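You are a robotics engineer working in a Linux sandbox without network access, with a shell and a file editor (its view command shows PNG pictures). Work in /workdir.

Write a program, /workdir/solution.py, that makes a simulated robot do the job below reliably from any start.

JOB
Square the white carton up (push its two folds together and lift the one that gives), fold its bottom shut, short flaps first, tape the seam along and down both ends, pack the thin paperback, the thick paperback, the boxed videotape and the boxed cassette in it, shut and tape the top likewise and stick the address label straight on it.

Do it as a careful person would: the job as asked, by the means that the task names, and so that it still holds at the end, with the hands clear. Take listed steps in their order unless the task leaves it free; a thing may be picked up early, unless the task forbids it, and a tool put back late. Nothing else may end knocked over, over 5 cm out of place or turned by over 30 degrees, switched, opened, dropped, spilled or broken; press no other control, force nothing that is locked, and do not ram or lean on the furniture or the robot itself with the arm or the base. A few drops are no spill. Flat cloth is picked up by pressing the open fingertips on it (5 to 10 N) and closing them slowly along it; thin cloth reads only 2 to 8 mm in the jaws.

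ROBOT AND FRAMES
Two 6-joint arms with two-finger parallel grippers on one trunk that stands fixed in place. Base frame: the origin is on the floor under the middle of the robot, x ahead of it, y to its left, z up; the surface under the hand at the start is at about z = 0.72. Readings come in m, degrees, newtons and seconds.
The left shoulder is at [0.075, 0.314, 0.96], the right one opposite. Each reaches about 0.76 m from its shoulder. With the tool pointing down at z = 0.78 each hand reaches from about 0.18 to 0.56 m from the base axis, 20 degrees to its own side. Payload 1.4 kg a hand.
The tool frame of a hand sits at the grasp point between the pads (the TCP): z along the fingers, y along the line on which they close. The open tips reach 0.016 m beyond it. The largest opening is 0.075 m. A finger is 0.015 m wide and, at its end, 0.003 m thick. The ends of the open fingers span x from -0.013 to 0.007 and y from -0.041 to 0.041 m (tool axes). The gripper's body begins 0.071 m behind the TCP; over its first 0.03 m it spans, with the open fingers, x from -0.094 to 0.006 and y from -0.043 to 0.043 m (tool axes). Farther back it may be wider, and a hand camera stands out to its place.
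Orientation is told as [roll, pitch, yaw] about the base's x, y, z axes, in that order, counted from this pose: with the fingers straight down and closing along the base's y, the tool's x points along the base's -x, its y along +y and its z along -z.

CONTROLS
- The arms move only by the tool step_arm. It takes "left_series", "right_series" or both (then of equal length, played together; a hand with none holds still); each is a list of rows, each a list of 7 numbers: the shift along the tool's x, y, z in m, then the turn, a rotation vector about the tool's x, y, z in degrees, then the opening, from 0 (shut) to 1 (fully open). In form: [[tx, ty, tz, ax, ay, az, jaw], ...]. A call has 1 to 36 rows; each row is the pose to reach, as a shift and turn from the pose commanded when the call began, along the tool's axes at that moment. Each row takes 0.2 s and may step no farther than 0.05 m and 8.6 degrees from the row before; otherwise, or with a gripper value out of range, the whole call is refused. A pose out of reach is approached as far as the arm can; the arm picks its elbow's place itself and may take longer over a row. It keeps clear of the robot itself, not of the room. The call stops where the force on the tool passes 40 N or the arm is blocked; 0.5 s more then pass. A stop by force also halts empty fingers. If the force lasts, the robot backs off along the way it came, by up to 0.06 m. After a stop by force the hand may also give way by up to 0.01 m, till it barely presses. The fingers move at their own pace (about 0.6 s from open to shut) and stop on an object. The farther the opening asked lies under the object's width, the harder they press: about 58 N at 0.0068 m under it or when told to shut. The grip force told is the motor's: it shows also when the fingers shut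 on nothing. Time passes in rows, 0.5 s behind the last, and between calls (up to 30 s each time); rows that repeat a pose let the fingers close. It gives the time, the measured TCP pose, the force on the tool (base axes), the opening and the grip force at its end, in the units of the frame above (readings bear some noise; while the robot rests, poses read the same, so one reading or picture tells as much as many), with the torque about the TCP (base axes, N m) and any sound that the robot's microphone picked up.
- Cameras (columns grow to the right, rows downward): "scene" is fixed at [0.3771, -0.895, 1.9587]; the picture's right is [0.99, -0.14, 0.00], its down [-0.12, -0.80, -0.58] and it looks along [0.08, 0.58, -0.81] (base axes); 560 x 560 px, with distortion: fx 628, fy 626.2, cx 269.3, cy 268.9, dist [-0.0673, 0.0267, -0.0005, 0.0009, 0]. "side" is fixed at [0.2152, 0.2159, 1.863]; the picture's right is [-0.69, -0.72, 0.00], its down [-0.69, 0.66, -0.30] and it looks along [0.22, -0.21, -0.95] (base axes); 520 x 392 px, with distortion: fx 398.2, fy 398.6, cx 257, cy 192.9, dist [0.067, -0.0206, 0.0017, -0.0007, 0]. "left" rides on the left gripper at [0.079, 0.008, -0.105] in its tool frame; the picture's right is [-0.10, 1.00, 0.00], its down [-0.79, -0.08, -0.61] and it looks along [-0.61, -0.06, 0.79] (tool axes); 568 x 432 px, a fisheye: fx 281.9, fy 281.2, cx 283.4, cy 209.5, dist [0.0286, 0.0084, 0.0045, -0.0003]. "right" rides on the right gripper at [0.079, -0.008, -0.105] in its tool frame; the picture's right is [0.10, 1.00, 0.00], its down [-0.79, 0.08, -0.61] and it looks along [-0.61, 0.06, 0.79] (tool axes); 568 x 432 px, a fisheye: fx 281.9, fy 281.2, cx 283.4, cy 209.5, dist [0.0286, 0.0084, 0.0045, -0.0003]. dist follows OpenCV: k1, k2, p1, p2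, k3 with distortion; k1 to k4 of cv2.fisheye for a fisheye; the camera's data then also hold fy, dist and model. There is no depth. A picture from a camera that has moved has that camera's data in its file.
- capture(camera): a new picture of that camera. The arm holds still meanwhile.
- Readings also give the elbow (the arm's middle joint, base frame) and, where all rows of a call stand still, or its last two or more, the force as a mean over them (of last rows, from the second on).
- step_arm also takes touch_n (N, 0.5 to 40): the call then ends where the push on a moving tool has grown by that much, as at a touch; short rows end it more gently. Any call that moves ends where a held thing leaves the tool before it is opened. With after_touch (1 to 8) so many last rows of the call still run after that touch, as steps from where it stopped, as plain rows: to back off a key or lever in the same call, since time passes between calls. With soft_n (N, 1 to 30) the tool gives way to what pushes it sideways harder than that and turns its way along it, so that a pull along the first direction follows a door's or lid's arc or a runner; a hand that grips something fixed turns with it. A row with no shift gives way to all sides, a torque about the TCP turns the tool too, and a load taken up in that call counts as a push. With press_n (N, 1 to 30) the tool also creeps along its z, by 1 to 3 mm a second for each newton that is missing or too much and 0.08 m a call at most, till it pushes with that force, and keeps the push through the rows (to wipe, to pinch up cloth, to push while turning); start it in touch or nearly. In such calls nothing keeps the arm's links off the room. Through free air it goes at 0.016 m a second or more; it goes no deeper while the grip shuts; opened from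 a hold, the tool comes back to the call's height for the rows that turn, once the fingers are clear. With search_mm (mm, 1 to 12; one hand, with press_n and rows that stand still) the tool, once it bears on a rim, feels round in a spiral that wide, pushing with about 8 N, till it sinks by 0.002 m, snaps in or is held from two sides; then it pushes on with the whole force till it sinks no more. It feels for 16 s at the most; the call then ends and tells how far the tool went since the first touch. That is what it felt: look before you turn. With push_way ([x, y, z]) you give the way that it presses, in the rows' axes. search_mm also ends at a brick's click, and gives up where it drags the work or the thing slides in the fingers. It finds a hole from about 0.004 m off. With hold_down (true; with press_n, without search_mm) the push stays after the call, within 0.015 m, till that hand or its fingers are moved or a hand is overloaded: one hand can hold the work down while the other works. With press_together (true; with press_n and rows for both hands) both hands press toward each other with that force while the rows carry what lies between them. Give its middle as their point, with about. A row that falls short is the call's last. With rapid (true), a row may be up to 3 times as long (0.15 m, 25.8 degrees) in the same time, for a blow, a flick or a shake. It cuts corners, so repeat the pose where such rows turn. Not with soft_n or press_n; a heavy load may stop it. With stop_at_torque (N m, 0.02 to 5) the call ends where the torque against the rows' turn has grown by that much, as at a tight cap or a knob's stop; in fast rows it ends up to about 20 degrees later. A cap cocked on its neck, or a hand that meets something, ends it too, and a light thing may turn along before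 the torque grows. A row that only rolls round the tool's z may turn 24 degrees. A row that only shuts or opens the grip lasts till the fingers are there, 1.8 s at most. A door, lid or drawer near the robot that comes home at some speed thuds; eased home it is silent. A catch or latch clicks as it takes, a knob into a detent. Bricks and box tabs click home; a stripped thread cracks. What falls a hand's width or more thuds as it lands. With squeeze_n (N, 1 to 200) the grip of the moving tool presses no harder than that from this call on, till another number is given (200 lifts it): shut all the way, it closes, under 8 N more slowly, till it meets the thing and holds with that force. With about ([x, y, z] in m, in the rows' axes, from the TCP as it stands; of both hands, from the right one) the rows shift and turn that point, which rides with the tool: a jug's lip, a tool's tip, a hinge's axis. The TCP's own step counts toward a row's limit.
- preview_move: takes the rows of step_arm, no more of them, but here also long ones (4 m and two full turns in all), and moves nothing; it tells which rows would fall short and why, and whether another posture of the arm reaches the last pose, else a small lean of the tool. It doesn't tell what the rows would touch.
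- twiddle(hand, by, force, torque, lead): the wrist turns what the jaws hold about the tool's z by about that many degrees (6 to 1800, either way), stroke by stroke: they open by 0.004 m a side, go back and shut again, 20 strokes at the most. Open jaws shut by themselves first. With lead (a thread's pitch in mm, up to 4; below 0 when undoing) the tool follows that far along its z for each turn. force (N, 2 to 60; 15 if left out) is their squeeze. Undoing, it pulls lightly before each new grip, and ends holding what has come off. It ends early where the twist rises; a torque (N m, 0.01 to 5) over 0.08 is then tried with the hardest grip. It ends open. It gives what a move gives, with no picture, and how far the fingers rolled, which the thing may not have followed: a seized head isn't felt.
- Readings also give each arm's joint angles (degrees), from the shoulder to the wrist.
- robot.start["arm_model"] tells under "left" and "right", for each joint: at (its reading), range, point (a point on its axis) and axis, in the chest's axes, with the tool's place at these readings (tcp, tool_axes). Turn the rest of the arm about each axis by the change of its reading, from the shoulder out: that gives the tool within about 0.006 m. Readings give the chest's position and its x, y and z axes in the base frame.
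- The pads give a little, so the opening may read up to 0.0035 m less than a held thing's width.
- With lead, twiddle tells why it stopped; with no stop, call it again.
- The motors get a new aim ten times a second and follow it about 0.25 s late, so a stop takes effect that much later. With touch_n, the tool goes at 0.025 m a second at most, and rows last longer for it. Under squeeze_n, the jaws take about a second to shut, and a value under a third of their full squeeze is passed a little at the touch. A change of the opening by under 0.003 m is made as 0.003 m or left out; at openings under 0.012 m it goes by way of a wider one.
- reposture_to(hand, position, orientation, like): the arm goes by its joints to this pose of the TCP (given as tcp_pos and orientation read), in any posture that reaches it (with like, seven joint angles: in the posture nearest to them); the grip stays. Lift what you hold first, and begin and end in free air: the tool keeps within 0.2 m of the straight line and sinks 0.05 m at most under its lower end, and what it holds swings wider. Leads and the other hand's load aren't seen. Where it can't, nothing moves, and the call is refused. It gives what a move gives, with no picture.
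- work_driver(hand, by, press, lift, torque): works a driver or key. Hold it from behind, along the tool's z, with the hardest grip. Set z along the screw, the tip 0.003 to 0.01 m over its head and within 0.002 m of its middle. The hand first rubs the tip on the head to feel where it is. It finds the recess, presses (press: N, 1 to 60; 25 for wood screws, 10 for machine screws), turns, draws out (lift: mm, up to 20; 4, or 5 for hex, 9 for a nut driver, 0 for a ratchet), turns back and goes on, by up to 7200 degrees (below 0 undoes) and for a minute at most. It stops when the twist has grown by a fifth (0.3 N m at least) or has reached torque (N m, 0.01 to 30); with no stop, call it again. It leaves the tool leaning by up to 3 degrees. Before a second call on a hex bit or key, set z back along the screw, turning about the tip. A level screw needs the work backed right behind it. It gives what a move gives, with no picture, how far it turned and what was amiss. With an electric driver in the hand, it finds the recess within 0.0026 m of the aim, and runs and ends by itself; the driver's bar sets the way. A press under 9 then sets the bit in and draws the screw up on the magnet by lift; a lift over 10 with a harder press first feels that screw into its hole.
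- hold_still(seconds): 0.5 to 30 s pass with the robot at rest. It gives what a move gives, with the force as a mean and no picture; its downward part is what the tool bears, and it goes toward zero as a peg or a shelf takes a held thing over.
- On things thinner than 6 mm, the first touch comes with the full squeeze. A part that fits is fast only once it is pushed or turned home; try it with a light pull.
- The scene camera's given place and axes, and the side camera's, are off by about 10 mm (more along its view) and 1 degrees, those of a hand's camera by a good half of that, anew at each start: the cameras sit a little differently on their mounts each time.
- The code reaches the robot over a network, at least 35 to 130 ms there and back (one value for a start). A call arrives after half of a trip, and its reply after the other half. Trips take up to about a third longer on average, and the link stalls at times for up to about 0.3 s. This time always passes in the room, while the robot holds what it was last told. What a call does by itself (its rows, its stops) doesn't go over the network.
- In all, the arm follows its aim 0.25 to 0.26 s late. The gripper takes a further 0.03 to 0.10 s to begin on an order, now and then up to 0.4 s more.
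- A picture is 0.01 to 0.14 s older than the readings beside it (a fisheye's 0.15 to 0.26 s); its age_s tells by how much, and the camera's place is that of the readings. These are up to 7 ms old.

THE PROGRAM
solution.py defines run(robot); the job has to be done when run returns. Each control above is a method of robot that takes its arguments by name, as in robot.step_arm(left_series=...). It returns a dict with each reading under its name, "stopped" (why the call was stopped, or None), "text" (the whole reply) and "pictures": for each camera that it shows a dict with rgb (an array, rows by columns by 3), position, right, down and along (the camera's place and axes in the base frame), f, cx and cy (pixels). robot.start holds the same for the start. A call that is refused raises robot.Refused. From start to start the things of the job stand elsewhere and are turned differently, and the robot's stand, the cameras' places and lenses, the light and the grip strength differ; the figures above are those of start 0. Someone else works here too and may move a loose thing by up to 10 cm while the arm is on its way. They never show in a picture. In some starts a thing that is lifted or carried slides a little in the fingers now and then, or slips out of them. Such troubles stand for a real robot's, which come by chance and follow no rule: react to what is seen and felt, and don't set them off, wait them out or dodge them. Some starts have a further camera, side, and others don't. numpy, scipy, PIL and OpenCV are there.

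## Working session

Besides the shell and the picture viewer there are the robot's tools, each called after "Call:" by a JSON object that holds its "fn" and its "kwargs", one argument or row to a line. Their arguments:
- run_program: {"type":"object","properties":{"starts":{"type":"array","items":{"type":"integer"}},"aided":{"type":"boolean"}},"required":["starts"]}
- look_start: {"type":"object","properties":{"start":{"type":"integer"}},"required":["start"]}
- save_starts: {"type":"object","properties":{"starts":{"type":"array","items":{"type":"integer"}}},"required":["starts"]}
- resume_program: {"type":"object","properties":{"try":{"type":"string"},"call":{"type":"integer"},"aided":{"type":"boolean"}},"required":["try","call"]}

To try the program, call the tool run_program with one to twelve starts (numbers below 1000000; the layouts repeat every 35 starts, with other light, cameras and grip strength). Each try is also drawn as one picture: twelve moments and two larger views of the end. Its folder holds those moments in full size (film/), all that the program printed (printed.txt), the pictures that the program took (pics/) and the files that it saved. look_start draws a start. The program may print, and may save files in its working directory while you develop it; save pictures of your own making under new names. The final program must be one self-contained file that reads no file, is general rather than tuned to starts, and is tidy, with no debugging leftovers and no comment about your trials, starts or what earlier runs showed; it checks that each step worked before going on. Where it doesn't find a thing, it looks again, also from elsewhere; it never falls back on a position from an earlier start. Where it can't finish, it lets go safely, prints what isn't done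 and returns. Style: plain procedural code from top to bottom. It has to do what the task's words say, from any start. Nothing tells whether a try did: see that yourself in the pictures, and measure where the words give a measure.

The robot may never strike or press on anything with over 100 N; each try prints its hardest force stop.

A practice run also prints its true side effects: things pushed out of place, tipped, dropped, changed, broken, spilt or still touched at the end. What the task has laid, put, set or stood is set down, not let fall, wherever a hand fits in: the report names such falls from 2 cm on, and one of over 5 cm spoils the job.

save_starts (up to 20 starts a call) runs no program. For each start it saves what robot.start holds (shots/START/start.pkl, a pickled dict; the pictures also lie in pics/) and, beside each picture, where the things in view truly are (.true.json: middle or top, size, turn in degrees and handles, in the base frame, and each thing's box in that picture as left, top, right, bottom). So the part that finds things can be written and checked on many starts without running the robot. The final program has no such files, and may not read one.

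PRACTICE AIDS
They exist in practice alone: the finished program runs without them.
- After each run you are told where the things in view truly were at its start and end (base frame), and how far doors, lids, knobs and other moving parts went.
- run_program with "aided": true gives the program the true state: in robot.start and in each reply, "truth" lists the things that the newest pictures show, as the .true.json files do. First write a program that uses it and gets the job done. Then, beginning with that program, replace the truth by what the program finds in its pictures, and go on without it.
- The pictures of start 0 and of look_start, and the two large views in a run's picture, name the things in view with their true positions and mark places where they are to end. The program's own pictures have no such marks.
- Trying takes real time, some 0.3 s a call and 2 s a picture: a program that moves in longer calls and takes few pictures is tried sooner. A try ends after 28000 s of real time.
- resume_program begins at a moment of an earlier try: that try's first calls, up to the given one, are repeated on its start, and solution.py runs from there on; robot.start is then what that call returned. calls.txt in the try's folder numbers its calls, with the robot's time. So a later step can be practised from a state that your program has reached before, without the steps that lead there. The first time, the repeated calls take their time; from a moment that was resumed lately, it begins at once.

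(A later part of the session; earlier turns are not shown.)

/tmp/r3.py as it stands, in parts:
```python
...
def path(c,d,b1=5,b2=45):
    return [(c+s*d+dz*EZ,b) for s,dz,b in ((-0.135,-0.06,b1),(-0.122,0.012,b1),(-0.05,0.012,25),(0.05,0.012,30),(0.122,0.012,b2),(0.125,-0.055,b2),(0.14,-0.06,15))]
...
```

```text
Stopped: the carton is not found. Not done: fold the short bottom flaps, fold the long bottom flaps, tape the bottom, lay the carton down, stand the carton on its bottom, pack the thin paperback, pack the thick paperback, pack the boxed videotape, pack the boxed cassette, crease the near top flap, fold the short top flaps, fold the long top flaps, tape the top, put the tape gun back, stick the label on.

start 555555: the program ran to its end; ended at 1076 s after 631 calls; force stops 0; side effects: none; picture: runs/147_start555555/film.png
truly, at the start (base frame, m): white carton middle [0.461, 0.038, 0.722], turned -67.0 degrees; thin paperback middle [0.429, 0.401, 0.782], turned -59.0 degrees; white carton inside top [0.409, 0.016, 0.798], turned -67.0 degrees; thick paperback middle [0.457, 0.353, 0.783], turned -59.0 degrees; boxed videotape middle [0.488, 0.302, 0.78], turned -59.0 degrees; boxed cassette middle [0.515, 0.257, 0.763], turned -59.0 degrees; address label middle [0.405, -0.487, 0.803], turned -84.0 degrees; white carton left bottom flap middle [0.358, 0.032, 0.728], turned to 0.0 degrees (shut 90.0, open 0.0); white carton front bottom flap middle [0.368, -0.002, 0.722], turned to 0.0 degrees (shut 90.0, open 0.0); order rack middle [0.472, 0.329, 0.735], turned -59.0 degrees; white carton back bottom flap middle [0.428, -0.14, 0.731], turned to 0.0 degrees (shut 90.0, open 0.0); white carton left wall middle [0.447, 0.071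, 0.728], turned to 2.0 degrees (shut 90.0, open 0.0); white carton right bottom flap middle [0.445, -0.17, 0.724], turned to -0.0 degrees (shut 90.0, open 0.0); white carton left top flap middle [0.537, 0.109, 0.728], turned to 0.0 degrees (shut 90.0, open 0.0); white carton back wall middle [0.521, -0.099, 0.731], turned to 178.0 degrees (shut 90.0, open 0.0); white carton front top flap middle [0.554, 0.079, 0.722], turned to 0.0 degrees (shut 90.0, open 0.0)
truly, at the end (base frame, m): white carton middle [0.496, -0.073, 0.785], turned -95.0 degrees; thin paperback middle [0.47, -0.09, 0.781], turned -101.0 degrees; white carton inside top [0.419, -0.066, 0.728], turned -95.0 degrees; thick paperback middle [0.445, -0.087, 0.782], turned -102.0 degrees; boxed videotape middle [0.417, -0.08, 0.78], turned -105.0 degrees; boxed cassette middle [0.355, -0.11, 0.762], turned -96.0 degrees; address label middle [0.399, -0.062, 0.85], turned -4.0 degrees; white carton right top flap middle [0.413, -0.14, 0.844], turned to 89.9 degrees (shut 90.0, open 0.0); white carton back top flap middle [0.38, -0.064, 0.848], turned to 90.2 degrees (shut 90.0, open 0.0); white carton right wall middle [0.41, -0.178, 0.785], turned to 89.4 degrees (shut 90.0, open 0.0); white carton front top flap middle [0.458, -0.069, 0.848], turned to 90.2 degrees (shut 90.0, open 0.0); white carton back wall middle [0.342, -0.061, 0.785], turned to 90.6 degrees (shut 90.0, open 0.0); white carton left top flap middle [0.425, 0.007, 0.844], turned to 89.9 degrees (shut 90.0, open 0.0); white carton left wall middle [0.428, 0.045, 0.785], turned to 89.4 degrees (shut 90.0, open 0.0); white carton back bottom flap middle [0.38, -0.064, 0.722], turned to 90.0 degrees (shut 90.0, open 0.0); blue tape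 gun middle [0.45, -0.342, 0.757], turned 8.0 degrees
truly, parts that move: white carton left bottom flap turns from 90 (shut) to 0 (open) degrees: 0 at the start, 0 to 103.7 on the way, 89.7 at the end; white carton front bottom flap turns from 90 (shut) to 0 (open) degrees: 0 at the start, -2.9 to 90.3 on the way, 90 at the end; white carton back bottom flap turns from 90 (shut) to 0 (open) degrees: 0 at the start, -12 to 90.3 on the way, 90 at the end; white carton left wall turns from 90 (shut) to 0 (open) degrees: 2 at the start, 2 to 135 on the way, 89.4 at the end; white carton right bottom flap turns from 90 (shut) to 0 (open) degrees: -0 at the start, -0.6 to 121.8 on the way, 89.7 at the end; white carton left top flap turns from 90 (shut) to 0 (open) degrees: 0 at the start, 0 to 94.1 on the way, 89.9 at the end; white carton back wall turns from 90 (shut) to 0 (open) degrees: 178 at the start, 45 to 178 on the way, 90.6 at the end; white carton front top flap turns from 90 (shut) to 0 (open) degrees: 0 at the start, -13 to 90.3 on the way, 90.2 at the end
The carton is packed, taped and labelled.

start 600016: the program ran to its end; ended at 1130 s after 641 calls; force stops 0; side effects: none; picture: runs/147_start600016/film.png
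truly, at the start (base frame, m): white carton middle [0.448, 0.067, 0.722], turned -54.0 degrees; thin paperback middle [0.423, 0.429, 0.782], turned -76.0 degrees; white carton inside top [0.402, 0.034, 0.798], turned -54.0 degrees; thick paperback middle [0.436, 0.375, 0.783], turned -76.0 degrees; boxed videotape middle [0.451, 0.317, 0.78], turned -76.0 degrees; boxed cassette middle [0.463, 0.265, 0.763], turned -76.0 degrees; address label middle [0.436, -0.452, 0.803], turned -84.0 degrees; white carton left bottom flap middle [0.349, 0.038, 0.728], turned to 0.0 degrees (shut 90.0, open 0.0); white carton front bottom flap middle [0.366, 0.007, 0.722], turned to 0.0 degrees (shut 90.0, open 0.0); white carton back bottom flap middle [0.455, -0.113, 0.731], turned to 0.0 degrees (shut 90.0, open 0.0); white carton left wall middle [0.427, 0.096, 0.728], turned to 2.0 degrees (shut 90.0, open 0.0); white carton back wall middle [0.537, -0.053, 0.731], turned to 178.0 degrees (shut 90.0, open 0.0); order rack middle [0.443, 0.347, 0.735], turned -76.0 degrees; white carton left top flap middle [0.505, 0.154, 0.728], turned to 0.0 degrees (shut 90.0, open 0.0); white carton front top flap middle [0.529, 0.128, 0.722], turned to 0.0 degrees (shut 90.0, open 0.0); blue tape gun middle [0.484, -0.304, 0.757], turned 8.0 degrees
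truly, at the end (base frame, m): white carton middle [0.499, -0.038, 0.785], turned -95.0 degrees; thin paperback middle [0.475, -0.051, 0.781], turned -104.0 degrees; thick paperback middle [0.451, -0.045, 0.782], turned -106.0 degrees; boxed videotape middle [0.421, -0.041, 0.78], turned -110.0 degrees; boxed cassette middle [0.359, -0.072, 0.762], turned -96.0 degrees; address label middle [0.402, -0.031, 0.85], turned -6.0 degrees; white carton right top flap middle [0.417, -0.105, 0.844], turned to 89.9 degrees (shut 90.0, open 0.0); white carton left top flap middle [0.429, 0.042, 0.844], turned to 89.8 degrees (shut 90.0, open 0.0); white carton back top flap middle [0.384, -0.029, 0.848], turned to 90.2 degrees (shut 90.0, open 0.0); white carton right wall middle [0.414, -0.143, 0.785], turned to 89.8 degrees (shut 90.0, open 0.0); white carton left wall middle [0.432, 0.08, 0.785], turned to 89.8 degrees (shut 90.0, open 0.0); white carton front top flap middle [0.461, -0.035, 0.848], turned to 90.1 degrees (shut 90.0, open 0.0); white carton back wall middle [0.346, -0.025, 0.785], turned to 90.2 degrees (shut 90.0, open 0.0); blue tape gun middle [0.481, -0.304, 0.757], turned 8.0 degrees; white carton left bottom flap middle [0.429, 0.042, 0.725], turned to 89.7 degrees (shut 90.0, open 0.0); white carton back bottom flap middle [0.384, -0.029, 0.722], turned to 90.0 degrees (shut 90.0, open 0.0)
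truly, parts that move: white carton left bottom flap turns from 90 (shut) to 0 (open) degrees: 0 at the start, 0 to 107.8 on the way, 89.7 at the end; white carton front bottom flap turns from 90 (shut) to 0 (open) degrees: 0 at the start, -2.7 to 90.3 on the way, 90 at the end; white carton back bottom flap turns from 90 (shut) to 0 (open) degrees: 0 at the start, -23.6 to 90.3 on the way, 90 at the end; white carton left wall turns from 90 (shut) to 0 (open) degrees: 2 at the start, 2 to 135.1 on the way, 89.8 at the end; white carton back wall turns from 90 (shut) to 0 (open) degrees: 178 at the start, 45 to 178 on the way, 90.2 at the end; white carton left top flap turns from 90 (shut) to 0 (open) degrees: 0 at the start, 0 to 94.1 on the way, 89.8 at the end; white carton front top flap turns from 90 (shut) to 0 (open) degrees: 0 at the start, -10.3 to 90.3 on the way, 90.1 at the end; white carton right bottom flap turns from 90 (shut) to 0 (open) degrees: -0 at the start, -0 to 122.3 on the way, 89.7 at the end
The carton is packed, taped and labelled.

start 700017: the program ran to its end; ended at 1314 s after 754 calls; force stops 0; side effects: none; picture: runs/147_start700017/film.png
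truly, at the start (base frame, m): white carton middle [0.416, 0.14, 0.722], turned -89.0 degrees; thin paperback middle [0.492, 0.366, 0.782], turned 132.0 degrees; white carton inside top [0.359, 0.138, 0.798], turned -89.0 degrees; thick paperback middle [0.454, 0.408, 0.783], turned 132.0 degrees; boxed videotape middle [0.414, 0.452, 0.78], turned 132.0 degrees; boxed cassette middle [0.378, 0.491, 0.763], turned 132.0 degrees; address label middle [0.366, -0.434, 0.803], turned -88.0 degrees; blue tape gun middle [0.425, -0.29, 0.757], turned 4.0 degrees; taping board middle [0.429, -0.364, 0.724], turned -88.0 degrees; label feeder middle [0.392, -0.434, 0.765], turned -88.0 degrees; white carton right wall middle [0.42, -0.045, 0.724], turned to 2.0 degrees (shut 90.0, open 0.0); white carton right bottom flap middle [0.323, -0.047, 0.724], turned to -0.0 degrees (shut 90.0, open 0.0); white carton right top flap middle [0.517, -0.043, 0.724], turned to -0.0 degrees (shut 90.0, open 0.0); white carton back wall middle [0.419, -0.01, 0.731], turned to 178.0 degrees (shut 90.0, open 0.0); white carton back bottom flap middle [0.318, -0.012, 0.731], turned to 0.0 degrees (shut 90.0, open 0.0); white carton back top flap middle [0.521, -0.008, 0.731], turned to 0.0 degrees (shut 90.0, open 0.0)
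truly, at the end (base frame, m): thin paperback middle [0.474, -0.043, 0.781], turned -111.0 degrees; white carton inside top [0.419, -0.027, 0.728], turned -96.0 degrees; thick paperback middle [0.448, -0.045, 0.782], turned -107.0 degrees; boxed videotape middle [0.418, -0.039, 0.78], turned -110.0 degrees; boxed cassette middle [0.355, -0.068, 0.762], turned -98.0 degrees; address label middle [0.398, -0.028, 0.85], turned -6.0 degrees; white carton right top flap middle [0.411, -0.101, 0.844], turned to 89.8 degrees (shut 90.0, open 0.0); white carton right wall middle [0.407, -0.139, 0.785], turned to 89.9 degrees (shut 90.0, open 0.0); white carton back top flap middle [0.381, -0.023, 0.848], turned to 90.1 degrees (shut 90.0, open 0.0); white carton left top flap middle [0.427, 0.046, 0.844], turned to 89.8 degrees (shut 90.0, open 0.0); white carton left wall middle [0.431, 0.084, 0.785], turned to 89.9 degrees (shut 90.0, open 0.0); white carton front top flap middle [0.458, -0.032, 0.848], turned to 90.1 degrees (shut 90.0, open 0.0); white carton back wall middle [0.343, -0.019, 0.785], turned to 90.1 degrees (shut 90.0, open 0.0); blue tape gun middle [0.422, -0.291, 0.757], turned 3.0 degrees; white carton left bottom flap middle [0.427, 0.046, 0.725], turned to 89.7 degrees (shut 90.0, open 0.0); white carton back bottom flap middle [0.381, -0.023, 0.722], turned to 90.0 degrees (shut 90.0, open 0.0)
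truly, parts that move: white carton right wall turns from 90 (shut) to 0 (open) degrees: 2 at the start, 2 to 135 on the way, 89.9 at the end; white carton right bottom flap turns from 90 (shut) to 0 (open) degrees: -0 at the start, -0.2 to 116.1 on the way, 89.7 at the end; white carton right top flap turns from 90 (shut) to 0 (open) degrees: -0 at the start, -2.3 to 94.1 on the way, 89.8 at the end; white carton back wall turns from 90 (shut) to 0 (open) degrees: 178 at the start, 45 to 178 on the way, 90.1 at the end; white carton back bottom flap turns from 90 (shut) to 0 (open) degrees: 0 at the start, -10.3 to 90.3 on the way, 90 at the end; white carton back top flap turns from 90 (shut) to 0 (open) degrees: 0 at the start, -0.8 to 90.3 on the way, 90.1 at the end; white carton front bottom flap turns from 90 (shut) to 0 (open) degrees: 0 at the start, -5.3 to 90.3 on the way, 90 at the end; white carton left bottom flap turns from 90 (shut) to 0 (open) degrees: 0 at the start, 0 to 104.4 on the way, 89.7 at the end
The carton is packed, taped and labelled.

start 800018: the program ran to its end; ended at 1269 s after 728 calls; force stops 0; side effects: none; picture: runs/147_start800018/film.png
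truly, at the start (base frame, m): white carton middle [0.486, -0.019, 0.722], turned -65.0 degrees; thin paperback middle [0.586, 0.195, 0.782], turned 116.0 degrees; white carton inside top [0.434, -0.043, 0.798], turned -65.0 degrees; thick paperback middle [0.561, 0.245, 0.783], turned 116.0 degrees; boxed videotape middle [0.534, 0.298, 0.78], turned 116.0 degrees; boxed cassette middle [0.511, 0.346, 0.763], turned 116.0 degrees; address label middle [0.388, -0.53, 0.803], turned -91.0 degrees; white carton left bottom flap middle [0.383, -0.029, 0.728], turned to 0.0 degrees (shut 90.0, open 0.0); white carton front bottom flap middle [0.394, -0.062, 0.722], turned to 0.0 degrees (shut 90.0, open 0.0); white carton back bottom flap middle [0.457, -0.198, 0.731], turned to 0.0 degrees (shut 90.0, open 0.0); white carton left wall middle [0.471, 0.013, 0.728], turned to 2.0 degrees (shut 90.0, open 0.0); white carton back wall middle [0.549, -0.155, 0.731], turned to 178.0 degrees (shut 90.0, open 0.0); white carton right wall middle [0.564, -0.187, 0.724], turned to 2.0 degrees (shut 90.0, open 0.0); white carton left top flap middle [0.559, 0.054, 0.728], turned to 0.0 degrees (shut 90.0, open 0.0); white carton front top flap middle [0.578, 0.023, 0.722], turned to 0.0 degrees (shut 90.0, open 0.0); blue tape gun middle [0.455, -0.389, 0.757], turned 1.0 degrees
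truly, at the end (base frame, m): white carton middle [0.491, -0.024, 0.785], turned -94.0 degrees; thin paperback middle [0.467, -0.034, 0.781], turned -104.0 degrees; white carton inside top [0.415, -0.019, 0.728], turned -94.0 degrees; thick paperback middle [0.442, -0.032, 0.782], turned -105.0 degrees; boxed videotape middle [0.411, -0.03, 0.78], turned -105.0 degrees; boxed cassette middle [0.347, -0.064, 0.762], turned -94.0 degrees; address label middle [0.392, -0.016, 0.85], turned -4.0 degrees; white carton right top flap middle [0.41, -0.093, 0.844], turned to 89.8 degrees (shut 90.0, open 0.0); white carton left top flap middle [0.42, 0.054, 0.844], turned to 89.8 degrees (shut 90.0, open 0.0); white carton back top flap middle [0.376, -0.017, 0.848], turned to 90.2 degrees (shut 90.0, open 0.0); white carton right wall middle [0.407, -0.131, 0.785], turned to 89.8 degrees (shut 90.0, open 0.0); white carton left wall middle [0.422, 0.092, 0.785], turned to 89.8 degrees (shut 90.0, open 0.0); white carton front top flap middle [0.453, -0.022, 0.848], turned to 90.1 degrees (shut 90.0, open 0.0); white carton back wall middle [0.338, -0.014, 0.785], turned to 90.2 degrees (shut 90.0, open 0.0); white carton left bottom flap middle [0.42, 0.054, 0.725], turned to 89.7 degrees (shut 90.0, open 0.0); white carton back bottom flap middle [0.376, -0.017, 0.722], turned to 90.0 degrees (shut 90.0, open 0.0)
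truly, parts that move: white carton left bottom flap turns from 90 (shut) to 0 (open) degrees: 0 at the start, 0 to 108.9 on the way, 89.7 at the end; white carton front bottom flap turns from 90 (shut) to 0 (open) degrees: 0 at the start, -1.5 to 90.3 on the way, 90 at the end; white carton back bottom flap turns from 90 (shut) to 0 (open) degrees: 0 at the start, -31.7 to 90.3 on the way, 90 at the end; white carton left wall turns from 90 (shut) to 0 (open) degrees: 2 at the start, 2 to 135.1 on the way, 89.8 at the end; white carton back wall turns from 90 (shut) to 0 (open) degrees: 178 at the start, 45 to 178 on the way, 90.2 at the end; white carton right wall turns from 90 (shut) to 0 (open) degrees: 2 at the start, 2 to 135.1 on the way, 89.8 at the end; white carton left top flap turns from 90 (shut) to 0 (open) degrees: 0 at the start, 0 to 94.1 on the way, 89.8 at the end; white carton front top flap turns from 90 (shut) to 0 (open) degrees: 0 at the start, -11.4 to 90.3 on the way, 90.1 at the end
end [np.float64(0.0), np.float64(0.0)]
The carton is packed, taped and labelled.

start 900019: the program ran to its end; ended at 684 s after 364 calls; force stops 0; side effects: none; picture: runs/147_start900019/film.png
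truly, at the start (base frame, m): white carton middle [0.435, 0.138, 0.722], turned -62.0 degrees; thin paperback middle [0.308, 0.381, 0.782], turned 11.0 degrees; white carton inside top [0.385, 0.112, 0.798], turned -62.0 degrees; thick paperback middle [0.363, 0.392, 0.783], turned 11.0 degrees; boxed videotape middle [0.422, 0.403, 0.78], turned 11.0 degrees; boxed cassette middle [0.474, 0.413, 0.763], turned 11.0 degrees; address label middle [0.391, -0.409, 0.803], turned -90.0 degrees; white carton front bottom flap middle [0.346, 0.091, 0.722], turned to 0.0 degrees (shut 90.0, open 0.0); white carton left bottom flap middle [0.333, 0.124, 0.728], turned to 0.0 degrees (shut 90.0, open 0.0); white carton back bottom flap middle [0.416, -0.041, 0.731], turned to 0.0 degrees (shut 90.0, open 0.0); white carton left wall middle [0.419, 0.169, 0.728], turned to 2.0 degrees (shut 90.0, open 0.0); white carton back wall middle [0.505, 0.006, 0.731], turned to 178.0 degrees (shut 90.0, open 0.0); order rack middle [0.391, 0.397, 0.735], turned 11.0 degrees; white carton left top flap middle [0.505, 0.215, 0.728], turned to 0.0 degrees (shut 90.0, open 0.0); white carton front top flap middle [0.525, 0.186, 0.722], turned to 0.0 degrees (shut 90.0, open 0.0); blue tape gun middle [0.455, -0.268, 0.757], turned 2.0 degrees
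truly, at the end (base frame, m): white carton middle [0.363, -0.083, 0.859], turned -46.0 degrees; thin paperback middle [0.308, 0.381, 0.782], turned 11.0 degrees; white carton inside top [0.417, -0.029, 0.916], turned -46.0 degrees; thick paperback middle [0.363, 0.392, 0.783], turned 11.0 degrees; boxed videotape middle [0.422, 0.403, 0.78], turned 11.0 degrees; boxed cassette middle [0.474, 0.413, 0.763], turned 11.0 degrees; address label middle [0.391, -0.409, 0.803], turned -90.0 degrees; white carton front bottom flap middle [0.384, -0.062, 0.945], turned to 53.0 degrees (shut 90.0, open 0.0); white carton left bottom flap middle [0.367, 0.02, 0.919], turned to 88.8 degrees (shut 90.0, open 0.0); white carton left wall middle [0.342, 0.048, 0.859], turned to 87.5 degrees (shut 90.0, open 0.0); white carton right bottom flap middle [0.472, -0.083, 0.919], turned to 88.8 degrees (shut 90.0, open 0.0); white carton back bottom flap middle [0.455, -0.002, 0.945], turned to 53.0 degrees (shut 90.0, open 0.0); white carton right wall middle [0.498, -0.112, 0.859], turned to 87.5 degrees (shut 90.0, open 0.0); white carton front top flap middle [0.36, -0.085, 0.758], turned to -5.2 degrees (shut 90.0, open 0.0); white carton left top flap middle [0.342, 0.048, 0.761], turned to 0.0 degrees (shut 90.0, open 0.0); white carton back wall middle [0.477, 0.02, 0.859], turned to 92.5 degrees (shut 90.0, open 0.0)
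truly, parts that move: white carton front bottom flap turns from 90 (shut) to 0 (open) degrees: 0 at the start, -4 to 90.3 on the way, 53 at the end; white carton left bottom flap turns from 90 (shut) to 0 (open) degrees: 0 at the start, -1.1 to 104.5 on the way, 88.8 at the end; white carton back bottom flap turns from 90 (shut) to 0 (open) degrees: 0 at the start, -24.9 to 90.3 on the way, 53 at the end; white carton left wall turns from 90 (shut) to 0 (open) degrees: 2 at the start, 2 to 135.1 on the way, 87.5 at the end; white carton back wall turns from 90 (shut) to 0 (open) degrees: 178 at the start, 45 to 178 on the way, 92.5 at the end; white carton left top flap turns from 90 (shut) to 0 (open) degrees: 0 at the start, 0 to 0 on the way, 0 at the end; white carton front top flap turns from 90 (shut) to 0 (open) degrees: 0 at the start, -6.6 to 1.6 on the way, -5.2 at the end; white carton right bottom flap turns from 90 (shut) to 0 (open) degrees: -0 at the start, -0.3 to 117.4 on the way, 88.8 at the end
Stopped: the tape gun is not gripped. Not done: tape the bottom, lay the carton down, stand the carton on its bottom, pack the thin paperback, pack the thick paperback, pack the boxed videotape, pack the boxed cassette, crease the near top flap, fold the short top flaps, fold the long top flaps, tape the top, put the tape gun back, stick the label on.
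While letting go: the tape gun is not gripped.

start 999999: the program ran to its end; ended at 1220 s after 685 calls; force stops 0; side effects: none; picture: runs/147_start999999/film.png
truly, at the start (base frame, m): white carton middle [0.487, 0.041, 0.722], turned -80.0 degrees; thin paperback middle [0.624, 0.331, 0.782], turned -178.0 degrees; white carton inside top [0.43, 0.032, 0.798], turned -80.0 degrees; thick paperback middle [0.568, 0.329, 0.783], turned -178.0 degrees; boxed videotape middle [0.509, 0.327, 0.78], turned -178.0 degrees; boxed cassette middle [0.456, 0.325, 0.763], turned -178.0 degrees; address label middle [0.44, -0.452, 0.803], turned -87.0 degrees; white carton back bottom flap middle [0.412, -0.123, 0.731], turned to 0.0 degrees (shut 90.0, open 0.0); white carton front bottom flap middle [0.387, 0.025, 0.722], turned to 0.0 degrees (shut 90.0, open 0.0); white carton left bottom flap middle [0.385, 0.06, 0.728], turned to 0.0 degrees (shut 90.0, open 0.0); white carton back wall middle [0.511, -0.106, 0.731], turned to 178.0 degrees (shut 90.0, open 0.0); white carton left wall middle [0.481, 0.076, 0.728], turned to 2.0 degrees (shut 90.0, open 0.0); blue tape gun middle [0.497, -0.307, 0.757], turned 5.0 degrees; white carton back top flap middle [0.611, -0.09, 0.731], turned to 0.0 degrees (shut 90.0, open 0.0); white carton left top flap middle [0.577, 0.092, 0.728], turned to 0.0 degrees (shut 90.0, open 0.0); order rack middle [0.54, 0.328, 0.735], turned -178.0 degrees
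truly, at the end (base frame, m): white carton middle [0.521, -0.022, 0.785], turned -97.0 degrees; thin paperback middle [0.499, -0.035, 0.781], turned -106.0 degrees; white carton inside top [0.445, -0.014, 0.728], turned -97.0 degrees; thick paperback middle [0.473, -0.037, 0.782], turned -104.0 degrees; boxed videotape middle [0.444, -0.028, 0.78], turned -108.0 degrees; boxed cassette middle [0.389, -0.035, 0.762], turned -96.0 degrees; address label middle [0.44, -0.452, 0.803], turned -87.0 degrees; white carton right top flap middle [0.436, -0.087, 0.844], turned to 89.9 degrees (shut 90.0, open 0.0); white carton left top flap middle [0.454, 0.059, 0.844], turned to 89.9 degrees (shut 90.0, open 0.0); white carton right wall middle [0.432, -0.125, 0.785], turned to 89.7 degrees (shut 90.0, open 0.0); white carton back top flap middle [0.406, -0.01, 0.848], turned to 90.0 degrees (shut 90.0, open 0.0); white carton left wall middle [0.458, 0.097, 0.785], turned to 89.7 degrees (shut 90.0, open 0.0); white carton front top flap middle [0.483, -0.018, 0.848], turned to 90.2 degrees (shut 90.0, open 0.0); white carton back wall middle [0.369, -0.005, 0.785], turned to 90.3 degrees (shut 90.0, open 0.0); blue tape gun middle [0.492, -0.311, 0.757], turned 5.0 degrees; white carton left bottom flap middle [0.454, 0.059, 0.725], turned to 89.7 degrees (shut 90.0, open 0.0)
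truly, parts that move: white carton back bottom flap turns from 90 (shut) to 0 (open) degrees: 0 at the start, -19.1 to 90.3 on the way, 90 at the end; white carton front bottom flap turns from 90 (shut) to 0 (open) degrees: 0 at the start, -2.4 to 90.3 on the way, 90 at the end; white carton left bottom flap turns from 90 (shut) to 0 (open) degrees: 0 at the start, 0 to 107.1 on the way, 89.7 at the end; white carton back wall turns from 90 (shut) to 0 (open) degrees: 178 at the start, 45 to 178 on the way, 90.3 at the end; white carton left wall turns from 90 (shut) to 0 (open) degrees: 2 at the start, 2 to 135.1 on the way, 89.7 at the end; white carton back top flap turns from 90 (shut) to 0 (open) degrees: 0 at the start, -3.6 to 90.3 on the way, 90 at the end; white carton left top flap turns from 90 (shut) to 0 (open) degrees: 0 at the start, 0 to 94.1 on the way, 89.9 at the end; white carton front top flap turns from 90 (shut) to 0 (open) degrees: 0 at the start, -16.8 to 90.3 on the way, 90.2 at the end
Stopped: the label is not peeled off. Not done: stick the label on.
```

```bash
cd /workdir && cp tidy_147.py solution.py; for s in 400014 900019 999999; do ls runs/147_start$s/pics/*.png | xargs -n1 basename | sort -n | tail -1; done; python3 - <<'E'
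import glob, os
from PIL import Image, ImageDraw
for s,n in (("999999",20),("900019",20),("400014",30)):
    fs = sorted(glob.glob(f"runs/147_start{s}/pics/*.png"), key=lambda f: int(os.path.basename(f).split("_")[0]))[-n:]
    cols = 5 if n==20 else 6; w = 1800//cols
    W = Image.new("RGB",(1800,w*(n//cols)))
    for j,f in enumerate(fs):
        im = Image.open(f).convert("RGB"); im.thumbnail((w,w)); ImageDraw.Draw(im).text((4,4),os.path.basename(f),fill="yellow")
        W.paste(im,(j%cols*w,j//cols*w))
    W.save(f"v/f{s}.png")
E
for f in take_label label_pinch take_gun park_gun park_held_gun see_gun find_gun; do awk -v n="^def $f\\\\(" '$0~n{p=1;print;next} p&&/^(def|class|#|[A-Z@])/{exit} p' solution.py; done
```

```text
301_scene.png
376_right.png
705_right.png
def take_label():
    def label_contrast():
        return find(pictures("right"), LABEL, S["label"][0], 0.02, S["label"][1], 9)[2]
    for deeper in (0, 0, 0.003, 0.006, -0.003):
        old = S["label"]
        put("label", spot_of("label", pictures() + [view("right", old[0] + 0.083 * EZ)], old[0], 0.12, old[1], 40, ["right"]))
        before = label_contrast()
        peel_label(deeper)
        left = label_contrast()
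        if S["right"]["jaw"] == 0 and left < 0.1 + before / 3:
            del S["room"]["label"][1]
            return
        let_go("right", 1.0, -0.03 * S["right"]["R"][:, 2])
    raise Trouble("the label is not peeled off")


def label_pinch(at, way, slope, jaw=0.0):
    """The right hand pinching the label's end at a point while the label runs a level way."""
    return finger(at, axes(cosd(slope) * way - sind(slope) * EZ, y=EZ), jaw)


def take_gun(grip):
    """Grips the gun's handle, and notes how the gun lies in the hand."""
    hand = S["right"]
    for _ in range(6):
        old = S["gun"]
        travel("right", over_gun(old, grip, 0.1, 1.0), rest=1)
        put("gun", spot_of("gun", pictures("right"), old[0], 0.12, old[1], 40, ["right"]))
        at, yaw = spot = S["gun"]
        if grip is TAPING_GRIP and room_at_gun(spot, grip) < 0:
            raise Again("the tape gun lies the wrong way")
        if np.linalg.norm(at - old[0]) > 0.02 or abs(wrapped(yaw - old[1])) > 8:
            continue
        if room_at_gun(spot, grip) < 0:
            drag_gun(max((rot(EZ, a) @ vec(0.03, 0, 0) for a in range(0, 360, 30)), key=lambda shift: room_at_gun((at + shift, yaw), grip)))
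            continue
        for lift in (0.04, 0.0):
            reach_to("right", over_gun(spot, grip, lift, 0.64))
        go(right=(None, None, 0), rest=2, squeeze_n=200)
        x, _, z = (hand["p"] - at - (HANDLE - TABLE) * EZ) @ rot(EZ, yaw)
        if 0.016 < hand["width"] < 0.028 and z < 0.006:
            hold_gun(vec(x, 0, z), axes((hand["R"][:, 2] @ rot(EZ, yaw)) * vec(1, 0, 1), y=grip[1][:, 1]))
            S.setdefault("gun's place", spot)
            del S["room"]["gun"]
            return
        let_go("right", 0.6, 0.08 * EZ)
    raise Trouble("the tape gun is not gripped")


def park_gun():
    recover_gun()
    if room_at_gun(S["gun"], TAPING_GRIP) < 0.003:
        shift_gun(S["parking"])


def park_held_gun():
    see_gun()
    travel("right", over_gun(S["parking"], S["grip"], 0.07), rest=1)
    see_gun()
    lay_gun(S["parking"])


def see_gun():
    """Notes how far the gun has slid and tipped in the fingers, by the edges of its tape roll in the hand's camera."""
    cam, hand, (at, R) = unmasked(look("right")), S["right"], S["grip"]
    warm = np.clip(cv2.GaussianBlur(paint(cam, "warm"), (0, 0), 1.5), 0, 0.7)
    rings = ROLL + vec(0.0392, 0.0368, 0.0548, 0.0572)[:, None, None] * np.array([(cosd(a), sind(a), 0) for a in range(100, 261, 4)])

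    def merit(x):
        values, seen = sample(cam, warm, project(cam, hand["p"] + (rings - at - (x[0], x[1], 0)) @ rot(EY, x[2]) @ R @ hand["R"].T))
        return ((values[::2] - values[1::2]) * (seen[::2] & seen[1::2])).mean()
    x, contrast = search(merit, [(x / 1000, 0, pitch) for x in range(-24, 9, 2) for pitch in range(-24, 7, 2)], (0.001, 0.001, 0.7), 200)
    if contrast > 0.2:
        hold_gun(at + x[0] * EX, rot(EY, x[2]) @ R)
```

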